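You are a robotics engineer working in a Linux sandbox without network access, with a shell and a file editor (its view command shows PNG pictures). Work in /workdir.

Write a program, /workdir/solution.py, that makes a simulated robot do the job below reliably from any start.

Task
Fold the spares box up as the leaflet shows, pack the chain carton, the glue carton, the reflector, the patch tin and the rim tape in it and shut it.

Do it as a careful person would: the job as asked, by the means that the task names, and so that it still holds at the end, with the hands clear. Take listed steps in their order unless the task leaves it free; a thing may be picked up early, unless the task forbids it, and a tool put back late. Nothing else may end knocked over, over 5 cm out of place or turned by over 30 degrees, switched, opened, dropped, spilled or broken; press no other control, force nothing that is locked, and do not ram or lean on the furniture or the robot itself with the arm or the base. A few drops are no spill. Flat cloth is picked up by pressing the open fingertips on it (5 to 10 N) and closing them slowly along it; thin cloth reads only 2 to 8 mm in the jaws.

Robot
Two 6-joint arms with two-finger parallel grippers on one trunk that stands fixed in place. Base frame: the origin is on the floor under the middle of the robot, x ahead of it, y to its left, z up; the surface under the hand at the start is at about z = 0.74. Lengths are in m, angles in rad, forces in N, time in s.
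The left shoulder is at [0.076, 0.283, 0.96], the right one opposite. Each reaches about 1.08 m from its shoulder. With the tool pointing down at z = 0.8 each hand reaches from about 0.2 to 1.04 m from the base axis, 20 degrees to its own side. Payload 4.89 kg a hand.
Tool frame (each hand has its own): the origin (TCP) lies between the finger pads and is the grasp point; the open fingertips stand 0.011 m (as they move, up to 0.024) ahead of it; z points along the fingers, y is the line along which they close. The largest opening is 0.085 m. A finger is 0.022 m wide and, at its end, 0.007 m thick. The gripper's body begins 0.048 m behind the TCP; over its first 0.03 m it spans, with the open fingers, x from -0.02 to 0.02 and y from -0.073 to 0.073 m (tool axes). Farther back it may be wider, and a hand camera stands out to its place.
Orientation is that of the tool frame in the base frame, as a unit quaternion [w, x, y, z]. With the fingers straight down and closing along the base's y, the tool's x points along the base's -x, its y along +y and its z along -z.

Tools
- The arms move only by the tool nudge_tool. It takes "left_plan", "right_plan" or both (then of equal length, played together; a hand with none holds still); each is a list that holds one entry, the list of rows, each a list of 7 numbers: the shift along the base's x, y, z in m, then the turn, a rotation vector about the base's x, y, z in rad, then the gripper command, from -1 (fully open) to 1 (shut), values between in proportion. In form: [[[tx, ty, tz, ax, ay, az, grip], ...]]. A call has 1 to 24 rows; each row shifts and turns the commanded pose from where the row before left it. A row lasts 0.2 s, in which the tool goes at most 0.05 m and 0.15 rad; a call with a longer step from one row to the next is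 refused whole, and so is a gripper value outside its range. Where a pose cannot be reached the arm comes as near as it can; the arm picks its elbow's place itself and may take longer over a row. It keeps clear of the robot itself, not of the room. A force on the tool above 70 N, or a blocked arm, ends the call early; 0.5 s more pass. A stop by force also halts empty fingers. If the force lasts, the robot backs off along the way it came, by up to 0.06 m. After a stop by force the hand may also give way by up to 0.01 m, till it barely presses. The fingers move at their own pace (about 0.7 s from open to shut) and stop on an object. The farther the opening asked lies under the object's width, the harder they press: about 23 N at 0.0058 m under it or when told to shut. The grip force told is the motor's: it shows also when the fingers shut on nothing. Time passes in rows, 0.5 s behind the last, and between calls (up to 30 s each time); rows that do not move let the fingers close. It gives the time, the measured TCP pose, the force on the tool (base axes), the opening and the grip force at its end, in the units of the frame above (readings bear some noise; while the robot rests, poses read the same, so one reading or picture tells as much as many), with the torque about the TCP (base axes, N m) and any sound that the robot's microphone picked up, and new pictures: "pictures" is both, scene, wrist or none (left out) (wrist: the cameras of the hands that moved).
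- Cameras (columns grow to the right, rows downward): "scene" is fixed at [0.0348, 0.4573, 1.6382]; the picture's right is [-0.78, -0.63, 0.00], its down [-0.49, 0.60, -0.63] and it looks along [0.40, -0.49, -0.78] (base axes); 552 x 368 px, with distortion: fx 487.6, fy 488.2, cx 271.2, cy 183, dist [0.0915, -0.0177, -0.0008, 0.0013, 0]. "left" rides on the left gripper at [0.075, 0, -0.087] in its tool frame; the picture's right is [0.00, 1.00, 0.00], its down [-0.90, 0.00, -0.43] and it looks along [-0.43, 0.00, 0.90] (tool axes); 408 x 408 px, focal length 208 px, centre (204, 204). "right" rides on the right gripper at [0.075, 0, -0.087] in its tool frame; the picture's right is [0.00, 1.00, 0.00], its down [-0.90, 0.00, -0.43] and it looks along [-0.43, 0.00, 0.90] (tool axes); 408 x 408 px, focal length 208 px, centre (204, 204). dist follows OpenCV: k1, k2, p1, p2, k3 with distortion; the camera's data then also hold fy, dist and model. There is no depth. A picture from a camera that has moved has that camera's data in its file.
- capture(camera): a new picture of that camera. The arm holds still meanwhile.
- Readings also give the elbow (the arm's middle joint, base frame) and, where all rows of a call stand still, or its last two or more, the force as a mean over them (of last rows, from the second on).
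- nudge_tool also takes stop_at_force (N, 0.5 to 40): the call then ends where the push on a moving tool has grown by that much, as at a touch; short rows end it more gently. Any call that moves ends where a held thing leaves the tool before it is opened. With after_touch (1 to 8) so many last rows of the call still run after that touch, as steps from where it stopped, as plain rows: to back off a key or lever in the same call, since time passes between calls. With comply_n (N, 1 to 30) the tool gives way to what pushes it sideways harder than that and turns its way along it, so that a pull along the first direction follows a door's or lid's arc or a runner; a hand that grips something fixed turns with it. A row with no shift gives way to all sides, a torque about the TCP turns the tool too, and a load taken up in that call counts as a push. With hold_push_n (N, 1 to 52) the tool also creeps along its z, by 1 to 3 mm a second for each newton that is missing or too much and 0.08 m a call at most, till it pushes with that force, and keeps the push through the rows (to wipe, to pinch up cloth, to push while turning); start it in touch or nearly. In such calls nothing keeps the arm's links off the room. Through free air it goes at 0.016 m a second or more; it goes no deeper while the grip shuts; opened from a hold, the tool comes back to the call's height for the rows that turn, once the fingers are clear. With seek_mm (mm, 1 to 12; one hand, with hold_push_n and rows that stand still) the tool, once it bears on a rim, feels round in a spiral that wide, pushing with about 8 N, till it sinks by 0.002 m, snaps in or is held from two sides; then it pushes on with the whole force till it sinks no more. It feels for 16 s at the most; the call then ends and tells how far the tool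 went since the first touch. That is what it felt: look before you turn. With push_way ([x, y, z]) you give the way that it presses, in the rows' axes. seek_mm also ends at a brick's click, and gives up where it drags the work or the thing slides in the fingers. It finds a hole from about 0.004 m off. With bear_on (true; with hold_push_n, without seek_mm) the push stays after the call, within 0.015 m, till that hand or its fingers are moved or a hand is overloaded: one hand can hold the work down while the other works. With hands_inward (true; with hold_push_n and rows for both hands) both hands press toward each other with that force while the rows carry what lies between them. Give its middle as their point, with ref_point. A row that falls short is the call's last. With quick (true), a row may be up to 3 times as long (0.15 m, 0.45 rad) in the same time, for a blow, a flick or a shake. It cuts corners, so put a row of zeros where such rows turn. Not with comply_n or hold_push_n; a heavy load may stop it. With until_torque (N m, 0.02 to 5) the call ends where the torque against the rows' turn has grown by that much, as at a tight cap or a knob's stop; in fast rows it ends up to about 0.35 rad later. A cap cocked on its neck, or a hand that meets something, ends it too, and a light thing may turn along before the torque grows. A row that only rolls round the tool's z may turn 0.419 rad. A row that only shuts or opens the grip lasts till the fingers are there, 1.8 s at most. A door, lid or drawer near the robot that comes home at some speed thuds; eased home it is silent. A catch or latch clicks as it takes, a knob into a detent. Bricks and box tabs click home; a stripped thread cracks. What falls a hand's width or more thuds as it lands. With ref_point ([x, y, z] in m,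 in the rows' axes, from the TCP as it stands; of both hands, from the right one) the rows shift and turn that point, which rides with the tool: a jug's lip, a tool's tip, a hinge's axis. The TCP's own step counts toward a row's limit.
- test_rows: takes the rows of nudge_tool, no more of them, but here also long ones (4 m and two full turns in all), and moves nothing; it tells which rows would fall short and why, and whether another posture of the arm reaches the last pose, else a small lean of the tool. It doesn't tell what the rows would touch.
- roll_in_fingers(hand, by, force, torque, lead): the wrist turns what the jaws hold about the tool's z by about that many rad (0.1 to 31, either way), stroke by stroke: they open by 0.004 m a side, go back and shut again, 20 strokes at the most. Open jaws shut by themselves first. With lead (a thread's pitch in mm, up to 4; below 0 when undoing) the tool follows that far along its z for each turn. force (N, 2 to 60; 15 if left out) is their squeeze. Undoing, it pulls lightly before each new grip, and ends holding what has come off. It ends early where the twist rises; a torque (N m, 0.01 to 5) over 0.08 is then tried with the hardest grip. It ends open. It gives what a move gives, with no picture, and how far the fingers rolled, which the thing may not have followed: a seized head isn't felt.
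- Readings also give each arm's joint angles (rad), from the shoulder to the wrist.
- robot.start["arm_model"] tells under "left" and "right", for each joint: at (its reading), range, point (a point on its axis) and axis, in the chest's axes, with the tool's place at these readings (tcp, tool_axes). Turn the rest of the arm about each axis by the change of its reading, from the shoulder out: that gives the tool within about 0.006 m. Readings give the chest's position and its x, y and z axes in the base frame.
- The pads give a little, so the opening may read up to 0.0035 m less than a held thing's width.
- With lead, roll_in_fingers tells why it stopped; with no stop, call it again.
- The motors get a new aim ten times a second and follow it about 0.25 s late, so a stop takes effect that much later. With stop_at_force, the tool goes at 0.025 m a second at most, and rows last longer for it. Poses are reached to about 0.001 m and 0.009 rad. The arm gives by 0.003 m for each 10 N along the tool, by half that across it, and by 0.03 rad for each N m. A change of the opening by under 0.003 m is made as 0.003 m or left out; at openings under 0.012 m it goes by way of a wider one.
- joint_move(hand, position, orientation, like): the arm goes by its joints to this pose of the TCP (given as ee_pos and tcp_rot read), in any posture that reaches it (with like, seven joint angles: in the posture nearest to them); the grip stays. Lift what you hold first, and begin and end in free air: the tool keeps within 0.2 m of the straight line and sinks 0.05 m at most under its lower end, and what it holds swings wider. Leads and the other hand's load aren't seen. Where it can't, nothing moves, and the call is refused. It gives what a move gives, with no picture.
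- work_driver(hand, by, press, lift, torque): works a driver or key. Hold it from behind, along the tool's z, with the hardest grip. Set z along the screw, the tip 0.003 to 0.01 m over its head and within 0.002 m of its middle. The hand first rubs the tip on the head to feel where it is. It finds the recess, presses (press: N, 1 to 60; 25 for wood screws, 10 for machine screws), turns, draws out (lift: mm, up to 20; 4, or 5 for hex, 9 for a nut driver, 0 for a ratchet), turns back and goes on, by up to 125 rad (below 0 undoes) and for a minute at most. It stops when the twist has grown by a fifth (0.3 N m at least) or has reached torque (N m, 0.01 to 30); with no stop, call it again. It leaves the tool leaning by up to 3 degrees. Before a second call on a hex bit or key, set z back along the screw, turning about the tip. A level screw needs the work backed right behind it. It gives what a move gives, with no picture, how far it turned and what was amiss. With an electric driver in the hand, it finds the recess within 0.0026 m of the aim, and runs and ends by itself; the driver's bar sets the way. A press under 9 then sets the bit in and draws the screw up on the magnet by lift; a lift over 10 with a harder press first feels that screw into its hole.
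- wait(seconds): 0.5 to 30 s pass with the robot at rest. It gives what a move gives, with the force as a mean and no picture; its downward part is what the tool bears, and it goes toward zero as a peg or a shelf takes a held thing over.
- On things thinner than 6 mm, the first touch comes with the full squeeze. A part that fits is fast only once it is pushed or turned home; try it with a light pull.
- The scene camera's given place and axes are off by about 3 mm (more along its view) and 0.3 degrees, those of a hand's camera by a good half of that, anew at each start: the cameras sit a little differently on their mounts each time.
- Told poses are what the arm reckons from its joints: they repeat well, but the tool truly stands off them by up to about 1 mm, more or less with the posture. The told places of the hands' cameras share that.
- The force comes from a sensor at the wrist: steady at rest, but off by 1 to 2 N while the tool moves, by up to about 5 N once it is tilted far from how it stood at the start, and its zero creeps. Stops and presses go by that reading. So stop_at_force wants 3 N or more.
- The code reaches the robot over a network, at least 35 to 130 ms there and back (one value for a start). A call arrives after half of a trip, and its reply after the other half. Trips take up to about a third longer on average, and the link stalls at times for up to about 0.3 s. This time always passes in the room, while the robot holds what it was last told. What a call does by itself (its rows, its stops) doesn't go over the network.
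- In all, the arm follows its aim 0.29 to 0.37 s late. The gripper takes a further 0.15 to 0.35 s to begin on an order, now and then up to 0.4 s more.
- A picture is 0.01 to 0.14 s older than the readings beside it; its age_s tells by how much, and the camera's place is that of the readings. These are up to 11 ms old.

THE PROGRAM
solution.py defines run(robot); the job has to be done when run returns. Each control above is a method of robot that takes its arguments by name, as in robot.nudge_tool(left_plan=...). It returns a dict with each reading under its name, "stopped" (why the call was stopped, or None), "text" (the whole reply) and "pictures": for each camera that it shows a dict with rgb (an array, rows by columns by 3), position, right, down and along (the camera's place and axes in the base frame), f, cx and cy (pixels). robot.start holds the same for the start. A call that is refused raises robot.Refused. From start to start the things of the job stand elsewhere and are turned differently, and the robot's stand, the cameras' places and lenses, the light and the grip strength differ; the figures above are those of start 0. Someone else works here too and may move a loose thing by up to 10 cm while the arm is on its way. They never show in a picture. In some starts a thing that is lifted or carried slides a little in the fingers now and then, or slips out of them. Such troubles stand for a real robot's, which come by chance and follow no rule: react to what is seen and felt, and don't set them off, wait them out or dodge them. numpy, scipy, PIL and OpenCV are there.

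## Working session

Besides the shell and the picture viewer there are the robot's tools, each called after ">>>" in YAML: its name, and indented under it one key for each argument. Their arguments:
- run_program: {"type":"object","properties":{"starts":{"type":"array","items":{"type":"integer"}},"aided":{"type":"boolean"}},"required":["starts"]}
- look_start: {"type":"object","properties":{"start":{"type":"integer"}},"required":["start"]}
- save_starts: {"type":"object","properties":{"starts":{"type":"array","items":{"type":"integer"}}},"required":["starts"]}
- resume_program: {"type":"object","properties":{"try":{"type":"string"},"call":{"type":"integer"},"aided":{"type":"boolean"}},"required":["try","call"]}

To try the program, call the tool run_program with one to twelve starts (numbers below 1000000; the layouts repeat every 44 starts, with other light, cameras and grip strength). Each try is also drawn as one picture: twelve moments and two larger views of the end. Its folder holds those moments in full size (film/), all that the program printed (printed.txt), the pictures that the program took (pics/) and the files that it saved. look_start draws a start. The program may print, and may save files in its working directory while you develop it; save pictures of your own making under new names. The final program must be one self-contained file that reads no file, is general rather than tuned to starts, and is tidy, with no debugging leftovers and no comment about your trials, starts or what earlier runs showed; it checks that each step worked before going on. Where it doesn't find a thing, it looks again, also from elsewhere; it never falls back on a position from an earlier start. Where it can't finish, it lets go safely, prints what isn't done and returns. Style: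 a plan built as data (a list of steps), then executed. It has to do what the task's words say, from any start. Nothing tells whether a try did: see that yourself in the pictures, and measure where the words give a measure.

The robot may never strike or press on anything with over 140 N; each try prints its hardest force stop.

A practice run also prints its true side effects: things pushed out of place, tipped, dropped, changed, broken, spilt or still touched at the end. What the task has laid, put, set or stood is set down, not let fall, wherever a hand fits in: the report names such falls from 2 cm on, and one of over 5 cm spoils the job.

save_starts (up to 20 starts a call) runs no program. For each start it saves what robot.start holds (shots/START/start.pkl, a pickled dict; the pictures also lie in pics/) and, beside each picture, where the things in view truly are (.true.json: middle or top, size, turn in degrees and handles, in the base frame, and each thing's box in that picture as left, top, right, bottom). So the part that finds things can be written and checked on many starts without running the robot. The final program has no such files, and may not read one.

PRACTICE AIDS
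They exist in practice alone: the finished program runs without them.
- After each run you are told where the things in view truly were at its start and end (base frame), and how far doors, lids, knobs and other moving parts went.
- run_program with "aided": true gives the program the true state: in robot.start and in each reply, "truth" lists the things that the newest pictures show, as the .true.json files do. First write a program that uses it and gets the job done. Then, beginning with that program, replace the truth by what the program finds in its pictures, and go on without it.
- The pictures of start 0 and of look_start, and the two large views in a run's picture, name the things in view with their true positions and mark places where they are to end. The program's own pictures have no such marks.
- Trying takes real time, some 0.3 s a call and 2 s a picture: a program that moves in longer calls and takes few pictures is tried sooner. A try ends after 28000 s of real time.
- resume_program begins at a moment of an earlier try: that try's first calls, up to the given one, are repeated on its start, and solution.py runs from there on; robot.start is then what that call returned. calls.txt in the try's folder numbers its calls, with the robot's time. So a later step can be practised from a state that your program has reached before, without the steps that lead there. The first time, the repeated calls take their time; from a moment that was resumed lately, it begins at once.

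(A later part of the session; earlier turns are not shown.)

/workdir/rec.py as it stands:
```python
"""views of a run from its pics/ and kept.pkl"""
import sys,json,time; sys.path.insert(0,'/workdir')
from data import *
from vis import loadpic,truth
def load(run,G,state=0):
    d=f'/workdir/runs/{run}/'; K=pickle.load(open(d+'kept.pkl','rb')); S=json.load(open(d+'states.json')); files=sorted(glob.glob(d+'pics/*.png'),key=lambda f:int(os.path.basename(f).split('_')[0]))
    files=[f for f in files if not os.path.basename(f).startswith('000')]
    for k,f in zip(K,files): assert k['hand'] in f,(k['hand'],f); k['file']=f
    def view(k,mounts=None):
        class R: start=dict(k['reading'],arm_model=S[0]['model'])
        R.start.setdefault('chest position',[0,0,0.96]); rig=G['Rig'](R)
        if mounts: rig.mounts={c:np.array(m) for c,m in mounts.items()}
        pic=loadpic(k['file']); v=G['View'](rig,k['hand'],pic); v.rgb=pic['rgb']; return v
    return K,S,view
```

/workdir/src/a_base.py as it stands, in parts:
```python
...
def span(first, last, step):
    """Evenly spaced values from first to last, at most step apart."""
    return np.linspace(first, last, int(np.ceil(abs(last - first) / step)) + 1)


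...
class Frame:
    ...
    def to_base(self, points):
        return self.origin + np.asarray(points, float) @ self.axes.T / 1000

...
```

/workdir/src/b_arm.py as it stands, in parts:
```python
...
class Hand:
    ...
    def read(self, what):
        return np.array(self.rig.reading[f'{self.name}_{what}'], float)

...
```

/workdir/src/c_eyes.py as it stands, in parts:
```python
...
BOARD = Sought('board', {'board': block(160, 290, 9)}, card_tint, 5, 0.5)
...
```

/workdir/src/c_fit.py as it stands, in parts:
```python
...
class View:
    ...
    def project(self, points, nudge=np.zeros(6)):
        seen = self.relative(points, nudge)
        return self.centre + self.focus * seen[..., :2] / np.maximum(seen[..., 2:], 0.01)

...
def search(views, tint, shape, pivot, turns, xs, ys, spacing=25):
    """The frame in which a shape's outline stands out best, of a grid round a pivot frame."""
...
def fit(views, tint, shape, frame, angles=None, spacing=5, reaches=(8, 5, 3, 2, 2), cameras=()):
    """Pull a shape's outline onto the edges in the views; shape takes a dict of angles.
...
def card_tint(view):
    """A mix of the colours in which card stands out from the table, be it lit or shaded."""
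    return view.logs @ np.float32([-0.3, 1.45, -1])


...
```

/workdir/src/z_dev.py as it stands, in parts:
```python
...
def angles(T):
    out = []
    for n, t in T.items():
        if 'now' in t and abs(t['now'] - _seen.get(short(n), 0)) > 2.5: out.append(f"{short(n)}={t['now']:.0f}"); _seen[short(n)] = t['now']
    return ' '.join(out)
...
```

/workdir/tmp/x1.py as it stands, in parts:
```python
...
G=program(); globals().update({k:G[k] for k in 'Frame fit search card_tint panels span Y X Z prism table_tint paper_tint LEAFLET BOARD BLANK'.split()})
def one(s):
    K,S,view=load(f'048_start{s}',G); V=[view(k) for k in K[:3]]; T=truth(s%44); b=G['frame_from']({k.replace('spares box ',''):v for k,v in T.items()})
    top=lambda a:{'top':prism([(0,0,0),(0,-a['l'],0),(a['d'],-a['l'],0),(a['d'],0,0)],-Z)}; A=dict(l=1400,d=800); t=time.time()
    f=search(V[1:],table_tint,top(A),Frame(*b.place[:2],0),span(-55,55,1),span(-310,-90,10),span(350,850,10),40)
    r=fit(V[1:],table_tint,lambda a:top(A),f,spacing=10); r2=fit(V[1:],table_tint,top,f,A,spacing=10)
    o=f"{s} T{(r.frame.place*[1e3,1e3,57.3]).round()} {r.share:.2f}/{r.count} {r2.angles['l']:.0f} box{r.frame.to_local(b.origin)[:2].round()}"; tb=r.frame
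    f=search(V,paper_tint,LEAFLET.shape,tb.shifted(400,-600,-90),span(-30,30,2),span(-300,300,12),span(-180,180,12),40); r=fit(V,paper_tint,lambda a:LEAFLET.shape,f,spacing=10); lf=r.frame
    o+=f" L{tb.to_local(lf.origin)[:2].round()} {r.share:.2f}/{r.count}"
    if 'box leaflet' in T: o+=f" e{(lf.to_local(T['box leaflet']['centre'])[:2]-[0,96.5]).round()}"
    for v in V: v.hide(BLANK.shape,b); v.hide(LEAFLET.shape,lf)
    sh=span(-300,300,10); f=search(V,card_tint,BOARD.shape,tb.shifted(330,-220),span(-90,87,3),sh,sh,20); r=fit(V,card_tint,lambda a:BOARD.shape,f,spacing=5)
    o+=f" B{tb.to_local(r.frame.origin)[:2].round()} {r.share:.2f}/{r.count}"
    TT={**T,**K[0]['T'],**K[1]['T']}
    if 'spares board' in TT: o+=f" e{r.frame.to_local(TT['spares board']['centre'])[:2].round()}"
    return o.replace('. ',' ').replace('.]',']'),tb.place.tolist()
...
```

```bash
cd /workdir && python3 - <<'E'
s=open('tmp/x1.py').read()
s=s.replace("l=1400,d=800","l=1260,d=780").replace("{r2.angles['l']:.0f}","{r2.angles['l']:.0f},{r2.angles['d']:.0f}")
s=s.replace("    sh=span(-300,300,10); f=search(V,card_tint,","""    pts=tb.to_base(list(G['product'](span(20,760,20),span(-1240,-20,20),[0])))
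    def bt(v):
        t=card_tint(v); return np.maximum(t,np.nanmedian(G['sample'](t,v.project(pts)))+0.03)
    sh=span(-300,300,10); f=search(V,bt,""").replace("r=fit(V,card_tint,lambda a:BOARD","r=fit(V,bt,lambda a:BOARD")
open('tmp/x1.py','w').write(s)
E
OMP_NUM_THREADS=1 python3 tmp/x1.py
```

```text
46 T[335 415 0] 0.34/175 1265,780 box[ 191 -654] L[ 426 -634] 0.80/117 e[ -1 -23] B[ 345 -240] 0.61/138 e[-2 3]
53 T[272 456 1] 0.46/181 1268,780 box[ 145 -502] L[ 411 -647] 0.78/106 e[-2 8] B[311 -1] 0.29/167 e[ 12 -175]
54 T[194 372 0] 0.47/195 1275,780 box[ 202 -574] L[ 396 -648] 0.56/261 e[-3 0] B[ 331 -257] 0.72/308 e[4 4]
60 T[243 469 0] 0.54/184 1273,780 box[ 190 -648] L[ 393 -634] 0.73/187 e[-1 -0] B[ 285 -289] 0.63/257 e[-0 -0]
66 T[195 506 -0] 0.52/195 1272,780 box[ 225 -607] L[ 414 -513] 0.82/158 e[-8 -3] B[ 210 -195] 0.41/357 e[-6 7]
67 T[338 417 -0] 0.35/177 1273,780 box[ 170 -638] L[ 385 -638] 0.59/219 e[ -3 -10] B[ 353 -251] 0.69/157 e[-3 8]
69 T[243 414 0] 0.56/187 1268,780 box[ 167 -649] L[ 415 -628] 0.39/97 e[-17 -5] B[ 342 -196] 0.84/134 e[-1 3]
70 T[244 508 -0] 0.42/194 1272,780 box[ 216 -643] L[ 388 -535] 0.96/42 e[89 -1] B[ 335 -277] 0.83/138 e[-3 2]
74 T[288 509 0] 0.49/187 1264,780 box[ 167 -503] L[ 387 -442] 0.56/63 e[137 -3] B[ 355 -191] 0.78/165
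77 T[273 307 1] 0.40/189 1274,780 box[ 162 -571] L[ 409 -651] 0.94/131 e[ 2 -5] B[ 323 -162] 0.45/226 e[ 61 -64]
82 T[197 504 -0] 0.51/190 1273,780 box[ 159 -619] L[ 394 -566] 0.61/122 e[-2 -3] B[ 139 -206] 0.63/250 e[-3 0]
83 T[295 470 -0] 0.43/179 1274,780 box[ 220 -579] L[ 184 -368] 0.25/130 e[288 217] B[ 308 -253] 0.85/41 e[ 2 -12]
```

```bash
cd /workdir && wc -l src/* && cat mk.sh
```

```text
  101 src/a_base.py
  332 src/b_arm.py
  130 src/c_eyes.py
   37 src/c_eyes0.py
  193 src/c_fit.py
   61 src/c_model.py
  445 src/d_fold.py
  195 src/e_pack.py
   26 src/e_pack0.py
  214 src/f_plan.py
  109 src/z_dev.py
 1843 total
cd /workdir/src; cat a_base.py b_arm.py c_model.py c_fit.py ${EYES:-c_eyes.py} d_fold.py ${PACK:-e_pack.py} f_plan.py z_dev.py $1 > ../solution.py
```

```bash
cd /workdir && cat src/c_eyes.py
```

```text
# ---------------------------------------------------------------- looking

Sought = namedtuple('Sought', 'name shape tint spacing least')

BLANK = Sought('blank', panels({}), card_tint, 6, 0.6)
TABLE_TOP = Sought('table', {'top': prism([(0, 0, 0), (0, -1400, 0), (300, 0, 0)], -Z)},
                   table_tint, 10, 0.3)
LEAFLET = Sought('leaflet', {'face': prism(
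    [(-210, 0, 0), (210, 0, 0), (210, 141, 265), (-210, 141, 265)], Y)}, paper_tint, 10, 0.4)
BOARD = Sought('board', {'board': block(160, 290, 9)}, card_tint, 5, 0.5)


def snapshots(rig, *cameras):
    return [View(rig, camera, rig.call('capture', camera=camera)['pictures'][camera])
            for camera in cameras]


def locate(views, sought, *grid):
    """The frame of a thing, sought on a grid of places; None where it does not show well."""
    frame = search(views, sought.tint, sought.shape, *grid, 4 * sought.spacing)
    found = fit(views, sought.tint, lambda _: sought.shape, frame, spacing=sought.spacing)
    return found.frame if found.share > sought.least and found.count > 20 else None


def go_looking(rig, hand, target, facing=None):
    """Bring a hand's camera over a point of the box's frame, if asked from a certain side."""
    home = unit(rig.box.to_local(hand.arm.base) * [1, 1, 0] - target * [1, 1, 0])
    liked = 30 * home if facing is None else 150 * facing
    spots = [Spot(target + offset * heading(way) + 250 * Z, -Z, camera,
                  hand.gap if hand.carrying else 85)
             for offset in (40, 100, 170, 250) for way in range(0, 360, 30)
             for camera in (heading(way), home)]
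    spheres, spare = hand.fits(spots, rig.box)
    spare = np.minimum(spare, clearance(spheres, hand.other.spheres()) - 45)
    cost = [np.linalg.norm(spot.tip - 250 * Z - target - 60 * spot.camera) - spot.camera @ liked
            for spot in spots] - np.minimum(spare, 60)
    if spare.max() < 0:
        raise Failed(f'the {hand.name} hand cannot get a view')
    hand.travel(spots[np.where(spare > 0, cost, np.inf).argmin()])


def find(rig, views, sought, *grid):
    """Find a thing in the views; failing that, add views from high over the table."""
    frame = locate(views, sought, *grid)
    for hand, place in ((rig.right, (0.35, -0.25)), (rig.left, (0.32, 0.1)),
                        (rig.right, (0.5, -0.2)), (rig.left, (0.45, 0.1))):
        if frame:
            break
        hand.cross(np.r_[place, hand.home[0][2]], hand.home[1])
        views = views[-2:] + snapshots(rig, hand.name)
        hand.park()
        frame = locate(views, sought, *grid)
    if not frame:
        raise Failed(f'the {sought.name} is nowhere to be seen')
    return frame


def fit_box(rig, views, frame, guesses):
    """The best fit of the box near a frame, from guesses at its folds, the likeliest first."""
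    fits = []
    for folds in guesses:
        loose = {name: angle for name, angle in folds.items() if name not in rig.locked}
        found = fit(views, card_tint, lambda angles: panels({**folds, **angles}), frame, loose)
        fits.append(found._replace(angles={**folds, **found.angles}))
    return max(fits, key=lambda found: (2 * found.share - 1) * found.count + 10 * (found is fits[0]))


def look(rig, hand, stay=False, guesses=None):
    """Find the box anew, from other sides if need be; return the fit."""
    guesses = guesses or [rig.folds]
    for facing in (None, -Y, X, Y):
        if facing is not None or not stay:
            go_looking(rig, hand, (100 if rig.locked else 40) * Y, facing)
        views = snapshots(rig, hand.name)
        found = fit_box(rig, views, rig.box, guesses)
        if found.share < 0.7 or found.count < 50:
            views += snapshots(rig, 'scene')
            shifts = span(-128, 128, 8)
            frame = search(views, card_tint, panels(found.angles), rig.box, span(-36, 36, 3),
                           shifts, shifts)
            found = fit_box(rig, views, frame, guesses)
        if found.share > 0.55 and found.count >= 50:
            rig.box = found.frame
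            return found
    raise Failed('the box is nowhere to be seen')


def has_moved(rig, hand, stay=False):
    """Look at the box and tell whether it lies elsewhere than was thought."""
    thought = rig.box
    return look(rig, hand, stay).frame.distance(thought) > 8


def calibrate(rig, hand):
    """Learn how a hand's camera sits on its mount, from views of the blank from two sides."""
    for _ in range(3):
        views = []
        for facing in (Y, -Y):
            go_looking(rig, hand, 70 * Y, facing)
            views += snapshots(rig, hand.name)
        found = fit(views, card_tint, panels, rig.box, cameras=[hand.name])
        if min(fit([view], card_tint, panels, found.frame, reaches=[2]).share for view in views) > 0.7:
            rig.box = found.frame
            return
        rig.mounts[hand.name][:] = 0
        look(rig, hand)
    raise Failed(f'the {hand.name} camera does not see the blank well')


def survey(rig):
    """Find the blank and all that stands round it."""
    room = rig.room
    rig.park()
    views = snapshots(rig, 'scene', 'left', 'right')
    shifts = span(-360, 360, 10)
    rig.box = find(rig, views, BLANK, rig.box, span(-54, 54, 3), shifts, shifts)
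    room.table = find(rig, views[1:], TABLE_TOP, Frame(*rig.box.place[:2], 0), span(-55, 55, 1),
                      span(-310, -90, 10), span(350, 850, 10))
    room.leaflet = find(rig, views, LEAFLET, room.table.shifted(400, -600, -90), span(-30, 30, 2),
                        span(-300, 300, 12), span(-180, 180, 12))
    for view in views:
        view.hide(BLANK.shape, rig.box)
        view.hide(LEAFLET.shape, room.leaflet)
    room.board = find(rig, views, BOARD, room.table.shifted(330, -220), span(-90, 87, 3),
                      shifts, shifts)
    for hand in (rig.right, rig.left):
        rig.park()
        calibrate(rig, hand)
```

```bash
cd /workdir && cat src/a_base.py src/b_arm.py
```

```text
"""Folds the spares box as its leaflet shows, packs the five spares and shuts it.

Work is laid out in the box's own frame, in mm and degrees: the origin lies on the table
under the middle of the floor, +X points to the side nearest the robot, +Y to the lid.
Card springs back, so every crease is bent well past the angle at which it has to rest.
"""
import re
from collections import Counter, namedtuple
from contextlib import suppress
from copy import deepcopy
from functools import lru_cache
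from itertools import product

import cv2
import numpy as np
from scipy.spatial.distance import cdist
from scipy.spatial.transform import Rotation

TABLE = 0.74
X, Y, Z = np.eye(3)

# The blank: where its creases lie and how wide its panels are.
CARD = 3.0
SIDE, EAR, FRONT, KNEE, BACK, WING = 101.4, 88.3, -91.5, -148.0, 91.6, 96.8
WALL, WALL_TOP, LID = 53.1, 6.7, 173.2

# Half the width of a fingertip.
FINGER = 11.0

# A pose of a hand: its fingertips, the way they point, the side of its camera, its opening.
Spot = namedtuple('Spot', 'tip along camera gap', defaults=[0])


class Failed(Exception):
    """The job cannot go on."""


class Missed(Failed):
    """A step did not work, but may be tried again."""


def unit(v):
    return v / np.linalg.norm(v, axis=-1, keepdims=True)


def cos_sin(degrees):
    return np.cos(np.radians(degrees)), np.sin(np.radians(degrees))


def dot(a, b):
    return (a * b).sum(-1, keepdims=True)


def turn(vector):
    """The rotation matrix of a rotation vector in rad."""
    return Rotation.from_rotvec(vector).as_matrix()


def heading(degrees):
    return np.array([*cos_sin(degrees), 0])


def span(first, last, step):
    """Evenly spaced values from first to last, at most step apart."""
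    return np.linspace(first, last, int(np.ceil(abs(last - first) / step)) + 1)


def upright(x, y, z, camera, gap=0):
    return Spot(np.array([x, y, z], float), -Z, camera, gap)


def raised(spot, z):
    return spot._replace(tip=np.array([spot.tip[0], spot.tip[1], z]))


class Frame:
    """A frame on the table top: x and y in m and yaw in rad in the base frame, mm inside."""

    def __init__(self, x, y, yaw):
        self.place = np.array([x, y, yaw], float)
        self.origin = np.array([x, y, TABLE])
        self.axes = turn(yaw * Z)

    def to_base(self, points):
        return self.origin + np.asarray(points, float) @ self.axes.T / 1000

    def to_local(self, points):
        return (np.asarray(points, float) - self.origin) @ self.axes * 1000

    def shifted(self, x, y, degrees=0.0):
        return Frame(*self.to_base([x, y, 0])[:2], self.place[2] + np.radians(degrees))

    def toward(self, other, share):
        return Frame(*(self.place + (other.place - self.place) * share))

    def distance(self, other):
        """About how far, in mm, a point of the box lies apart in the two frames."""
        points = 100 * np.array([X, -X, Y, -Y])
        return 1000 * np.linalg.norm(self.to_base(points) - other.to_base(points), axis=1).max()


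# ---------------------------------------------------------------- arms

def tip_length(gap):
    """How far, in m, the fingertips stand ahead of the TCP at an opening in mm."""
    return np.interp(gap, [0, 9, 21, 42, 64, 85], [23.7, 24.6, 25.0, 23.4, 19.3, 12.8]) / 1000


def poses_for(spots, box):
    """The TCP positions and tool axes, in the base frame, for spots in the box's frame."""
    tip, along, camera, gap = (np.array(column, float) for column in zip(*spots))
    along = unit(along)
    camera = unit(camera - along * dot(camera, along))
    tool = box.axes @ np.stack([camera, np.cross(along, camera), along], -1)
    return box.to_base(tip) - tool[:, :, 2] * tip_length(gap)[:, None], tool


def beads(first, last, radius, count):
    """Spheres (x, y, z, radius) along a line, or along each of many lines."""
    centres = np.linspace(first, last, count, axis=-2)
    return np.concatenate([centres, np.full_like(centres[..., :1], radius)], -1)


@lru_cache
def gripper_spheres(gap):
    """The gripper and its camera as spheres in the tool frame, in m."""
    half, tip = gap / 2000, tip_length(gap)
    parts = [beads([0, 0, -0.085], [0, 0, -0.142], 0.043, 3),
             beads([-0.042, 0, -0.095], [-0.042, 0, -0.13], 0.024, 2),
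             [[0.08, 0, -0.1, 0.028], [0.05, 0, -0.115, 0.015]]]
    for side in (-1, 1):
        parts += [beads([0, side * (half + 0.001), tip - 0.006],
                        [0, side * (half + 0.004), tip - 0.034], 0.011, 3),
                  beads([0, side * (half + 0.017), tip - 0.048],
                        [0, side * (0.052 + half / 4), -0.068 - half / 3], 0.018, 4)]
    return np.vstack(parts)


def grippers(tcp, tool, gaps):
    spheres = np.array([gripper_spheres(gap) for gap in np.broadcast_to(gaps, len(tcp))])
    spheres[..., :3] = spheres[..., :3] @ tool.transpose(0, 2, 1) + tcp[:, None]
    return spheres


def clearance(these, those):
    """The least distance in mm from each of many sets of spheres to all of the others."""
    those = those.reshape(-1, 4)
    apart = cdist(these.reshape(-1, 4)[:, :3], those[:, :3]) - those[:, 3]
    return 1000 * (apart.min(1).reshape(these.shape[:-1]) - these[..., 3]).min(-1)


class Arm:
    """One arm's reach and rough shape, with the elbow up, for many poses at once."""

    def __init__(self, model, chest):
        point, axis = np.array(model['point']), np.array(model['axis'])
        self.base = point[0] + chest
        self.side = np.sign(-self.base[1])
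        self.upper, self.fore = (np.linalg.norm(np.cross(point[j] - point[i], axis[1]))
                                 for i, j in ((1, 3), (3, 4)))
        self.shoulder, self.offset = np.abs((point[[1, 5]] - point[0]) @ axis[1])
        self.wrist, self.tool = np.abs(axis[5:] @ (model['tcp'] - point[5]))

    def layout(self, tcp, along):
        """The wrist's middle, the arm's plane as two level ways, and the wrist's forward way."""
        middle = tcp - self.tool * along
        x, y, _ = (middle - self.base).T
        pan = np.arctan2(y, x) - self.side * np.arcsin(np.minimum(1, self.offset / np.hypot(x, y)))
        out = np.stack([np.cos(pan), np.sin(pan), 0 * pan], -1)
        across = np.cross(Z, out)
        return middle, out, self.side * across, unit(np.cross(along, across))

    def roll(self, tcp, tool):
        camera, along = tool[:, :, 0], tool[:, :, 2]
        back = -self.layout(tcp, along)[3]
        return np.arctan2(dot(np.cross(back, camera), along), dot(back, camera))

    def rolls_freely(self, tcp, tool):
        """Whether the wrist can go from each pose to the next without passing its stop."""
        return (np.abs(np.diff(self.roll(tcp, tool), axis=0)) < np.pi).all()

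    def rolled(self, tcp, along, roll):
        back = -self.layout(tcp, along)[3]
        camera = np.cos(roll) * back + np.sin(roll) * np.cross(along, back)
        return np.stack([camera, np.cross(along, camera), along], -1)

    def shape(self, tcp, tool, gaps):
        """The arm as spheres at each pose, and by about how many mm each is within reach."""
        along = tool[:, :, 2]
        middle, out, inward, forward = self.layout(tcp, along)
        knuckle = middle - self.wrist * forward
        r, h = dot(knuckle - self.base, out), dot(knuckle - self.base, Z)
        reach = np.hypot(r, h)
        rise = np.arctan2(h, r) + np.arccos(np.clip(
            (reach ** 2 + self.upper ** 2 - self.fore ** 2) / (2 * reach * self.upper), -1, 1))
        base = self.base + 0 * tcp
        elbow = base + self.upper * (np.cos(rise) * out + np.sin(rise) * Z)
        wrist, shoulder = knuckle - self.offset * inward, self.shoulder * inward
        spheres = np.concatenate([
            beads(base - 0.15 * Z, base, 0.065, 3), beads(base, base + shoulder, 0.065, 3),
            beads(base + shoulder, elbow + shoulder, 0.058, 8),
            beads(elbow + shoulder, elbow, 0.06, 3), beads(elbow, wrist, 0.043, 9),
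            beads(wrist - 0.015 * inward, knuckle, 0.043, 4),
            beads(knuckle - 0.02 * forward, middle, 0.043, 4),
            beads(middle - 0.02 * along, middle + 0.1 * along, 0.043, 4),
            grippers(tcp, tool, gaps)], 1)
        root, end = spheres[:, :14, None], spheres[:, None, 25:]
        fold = np.linalg.norm(root[..., :3] - end[..., :3], axis=-1) - root[..., 3] - end[..., 3]
        ease = np.c_[1000 * (self.upper + self.fore - 0.008 - reach), 1000 * (r - 0.06),
                     1000 * fold.min((1, 2)) - 28, 150 * (2.98 - np.abs(self.roll(tcp, tool)))]
        return spheres, ease.min(1)


class Room:
    """What stands round the box: the robot's slab, the leaflet, the board of spares, and the
    rack beside the table, whose frame lies at its near left corner."""

    def __init__(self):
        self.table = self.leaflet = self.board = None

    def clearance(self, spheres, board=True):
        """The least distance in mm from each set of spheres to these things."""
        centre, radius = spheres[..., :3], 1000 * spheres[..., 3]
        apart = 1000 * np.hypot(np.maximum(centre[..., 0] - 0.162, 0),
                                np.maximum(centre[..., 2] - 0.8, 0))
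        if self.table:
            u, v, z = np.moveaxis(self.table.to_local(centre), -1, 0)
            apart = np.minimum(apart, np.hypot(np.maximum(390 - u, 0), np.maximum(15 - v, 0)))
        if self.leaflet:
            u, v, z = np.moveaxis(self.leaflet.to_local(centre), -1, 0)
            apart = np.minimum(apart, np.max(
                [np.abs(u) - 215, 0.42 * z - 0.907 * v, z - 268, v - 200], 0))
        if self.board and board:
            u, v, z = np.moveaxis(self.board.to_local(centre), -1, 0)
            apart = np.minimum(apart, np.max([np.abs(u) - 80, np.abs(v) - 145, z - 33], 0))
        return (apart - radius).min(-1)


class Hand:
    """Moves one hand through spots of the box's frame."""
    APART = 12

    def __init__(self, rig, name):
        self.rig, self.name, self.other = rig, name, None
        self.arm = Arm(rig.reading['arm_model'][name], np.array(rig.reading['chest position']))
        self.gap = min(85, round(self.opening()))
        self.aim = self.pose()
        self.pin = self.unloaded = self.carrying = None
        self.home = np.array([0.33, -0.58 if name == 'right' else 0.42, 1.09]), turn(np.pi * Y)
        self.parked = self.arm.shape(self.home[0][None], self.home[1][None], 85)[0]

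    def read(self, what):
        return np.array(self.rig.reading[f'{self.name}_{what}'], float)

    def pose(self):
        w, x, y, z = self.read('tcp_rot')
        return self.read('ee_pos'), Rotation.from_quat([x, y, z, w]).as_matrix()

    def opening(self):
        return 1000 * float(self.read('finger_gap'))

    def force(self):
        return self.read('wrist_force') @ self.rig.box.axes

    def tip(self):
        tcp, tool = self.pose()
        return self.rig.box.to_local(tcp + tool[:, 2] * tip_length(self.gap))

    def spheres(self):
        tcp, tool = self.pose()
        return self.arm.shape(tcp[None], tool[None], self.gap)[0]

    def fits(self, spots, box, board=True):
        """The arm's spheres at these spots, and its mm to spare while the other is parked."""
        spheres, ease = self.arm.shape(*poses_for(spots, box), [spot.gap for spot in spots])
        return spheres, np.min([ease, self.rig.room.clearance(spheres[:, 3:], board) - 3,
                                clearance(spheres, self.other.parked) - self.APART], 0)

    def play(self, rows, **options):
        plan = [[[*map(float, row), 1 - 2 * self.gap / 85] for row in rows]]
        return self.rig.call('nudge_tool', **{f'{self.name}_plan': plan}, **options)

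    def follow(self, tcps, tools, step=40, guard=None):
        """Go through poses, step mm a row. With a guard in N, say whether a touch ended it."""
        rows, goals = [], []
        for goal, (tcp, tool) in enumerate(zip(tcps, tools)):
            shift, twist = tcp - self.aim[0], Rotation.from_matrix(tool @ self.aim[1].T).as_rotvec()
            count = int(max(1000 * np.linalg.norm(shift) / step, np.linalg.norm(twist) / 0.14)) + 1
            rows += [np.r_[shift, twist] / count] * count
            goals += [goal] * count
            self.aim = tcp, tool
        options = {'stop_at_force': guard} if guard else {}
        for first in range(0, len(rows), 24):
            reply = self.play(rows[first:first + 24], **options)
            stopped = reply['stopped'] or ('out of reach' if 'out of reach' in reply['text'] else '')
            if not stopped:
                continue
            self.aim = self.pose()
            let_go = re.search(r'row (\d+).*left the tool', stopped)
            if let_go and self.carrying:
                raise Missed(f'the {self.carrying} slipped out of the fingers')
            if let_go:
                goal = goals[first + int(let_go[1]) - 1]
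                return self.follow(tcps[goal:], tools[goal:], step, guard)
            if guard and reply['stopped']:
                return True
            raise Missed(f'the {self.name} hand was stopped: {stopped}')
        return False

    def move(self, *spots, step=40, guard=None):
        self.gap = spots[-1].gap
        return self.follow(*poses_for(spots, self.rig.box), step, guard)

    def grip(self, gap):
        """Set the opening where the hand stands and return the opening that it reads."""
        self.gap = gap
        self.play(np.zeros((1, 6)))
        self.rig.wait(0.5)
        return self.opening()

    def rise(self, height=None):
        """Go straight up until the fingertips are over the box, or at least that high."""
        self.aim, self.pin = self.pose(), None
        tcp, tool = self.aim
        rise = ((height or self.rig.headroom) - self.tip()[2]) / 1000
        if rise > 0.002:
            self.follow(tcp + np.minimum(rise, [0.004, 0.01, rise])[:, None] * Z, [tool] * 3)

    def cross(self, tcp, tool):
        """Go to a pose on a way that is clear of the other arm and the room."""
        first, facing = self.pose()
        ends = np.array([first, tcp])
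        rolls = self.arm.roll(ends, np.array([facing, tool]))
        count = int(max(np.ptp(rolls) / 0.12, np.linalg.norm(tcp - first) / 0.035)) + 6
        t = np.linspace(0, 1, count)[:, None]
        along = unit(facing[:, 2] * (1 - t) + tool[:, 2] * t)
        line = first + (tcp - first) * t + abs(tcp[2] - first[2]) * t * (1 - t) * Z
        aside = -self.arm.side * Y
        for x, y, z in sorted(product((0, 0.08, -0.08, 0.16), (0, 0.08, 0.16, 0.28), (0, 0.1, 0.2)),
                              key=np.linalg.norm):
            tcps = line + (x * X + y * aside + z * Z) * np.sin(np.pi * t)
            tools = self.arm.rolled(tcps, along, rolls[0] * (1 - t) + rolls[1] * t)
            spheres, ease = self.arm.shape(tcps, tools, self.gap)
            if self.carrying:
                end = 0.03 * tools[:, :, 0]
                spheres = np.concatenate([spheres, beads(tcps - end, tcps + end, 0.024, 3)], 1)
            spare = np.array([ease, self.rig.room.clearance(spheres[:, 3:]) - 10,
                              clearance(spheres, self.other.spheres()) - self.APART - 6])
            if (spare.min(1) > np.minimum(0, spare[:, [0, -1]].min(1)) - 2).all():
                self.follow(tcps[1:], tools[1:])
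                self.aim = self.pose()
                return
        raise Failed(f'the {self.name} hand finds no free way')

    def travel(self, spot, height=None):
        """Go up, across and down to a spot in free air."""
        height = height or self.rig.headroom
        self.rise(height)
        self.gap = spot.gap
        tcps, tools = poses_for([raised(spot, max(height, spot.tip[2]))], self.rig.box)
        self.cross(tcps[0], tools[0])
        self.move(spot)
        self.aim = self.pose()

    def park(self):
        """Go out of the other arm's way."""
        if np.linalg.norm(self.pose()[0] - self.home[0]) > 0.01:
            self.rise()
            self.cross(*self.home)

    def touch(self, spot, guard=4, step=1):
        """Feel down to a spot; return the fingertips' height at a touch, else None."""
        return self.tip()[2] if self.move(spot, step=step, guard=guard) else None

    def let_go(self):
        """Set down what the hand carries, open it if it grips anything, and lift it clear."""
        self.aim = tcp, tool = self.pose()
        gripping, carrying, self.carrying = self.opening() > self.gap + 1.4, self.carrying, None
        if gripping and carrying:
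            self.follow([tcp - self.tip()[2] / 1000 * Z], [tool], step=2, guard=4)
        if gripping:
            self.grip(min(85, round(self.opening()) + (8 if carrying else 22)))
        self.rise()

    def bear(self, push=0 * Z):
        """Press down and stay so, pushing sideways by as many N as asked."""
        excess = (self.force() - self.unloaded + push) * [1, 1, 0]
        self.play([np.r_[self.rig.box.axes @ excess / 3200, 0, 0, 0]] + [np.zeros(6)] * 4,
                  hold_push_n=35, bear_on=True, push_way=[0, 0, -1])
        self.aim = self.pose()


class Rig:
    """The robot with its newest readings, and what is known about the box and the room."""

    def __init__(self, robot):
        self.robot, self.reading, self.clicks = robot, robot.start, 0
        self.box, self.room = Frame(0.55, -0.15, np.pi), Room()
        self.folds, self.locked, self.spares, self.headroom = {}, set(), {}, 110
        self.mounts = {camera: np.zeros(6) for camera in ('scene', 'left', 'right')}
        self.hands = self.left, self.right = Hand(self, 'left'), Hand(self, 'right')
        self.left.other, self.right.other = self.right, self.left

    def call(self, control, **arguments):
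        try:
            reply = getattr(self.robot, control)(**arguments)
        except self.robot.Refused as refusal:
            raise Failed(f'{control} was refused: {refusal}') from refusal
        if 'left_ee_pos' in reply:
            self.reading = reply
        self.clicks += sum(line.count('click') for line in reply['text'].splitlines()
                           if line.startswith('heard'))
        return reply

    def wait(self, seconds):
        self.call('wait', seconds=seconds)

    def let_go(self):
        """Free both hands, the one that holds the box last."""
        for hand in sorted(self.hands, key=lambda hand: hand.pin is not None):
            with suppress(Failed):
                hand.let_go()

    def park(self):
        """Park both hands, the one that holds the box last unless it hems the other in."""
        first, last = sorted(self.hands, key=lambda hand: hand.pin is not None)
        try:
            first.park()
        except Failed:
            last.park()
            first.park()
        last.park()
```

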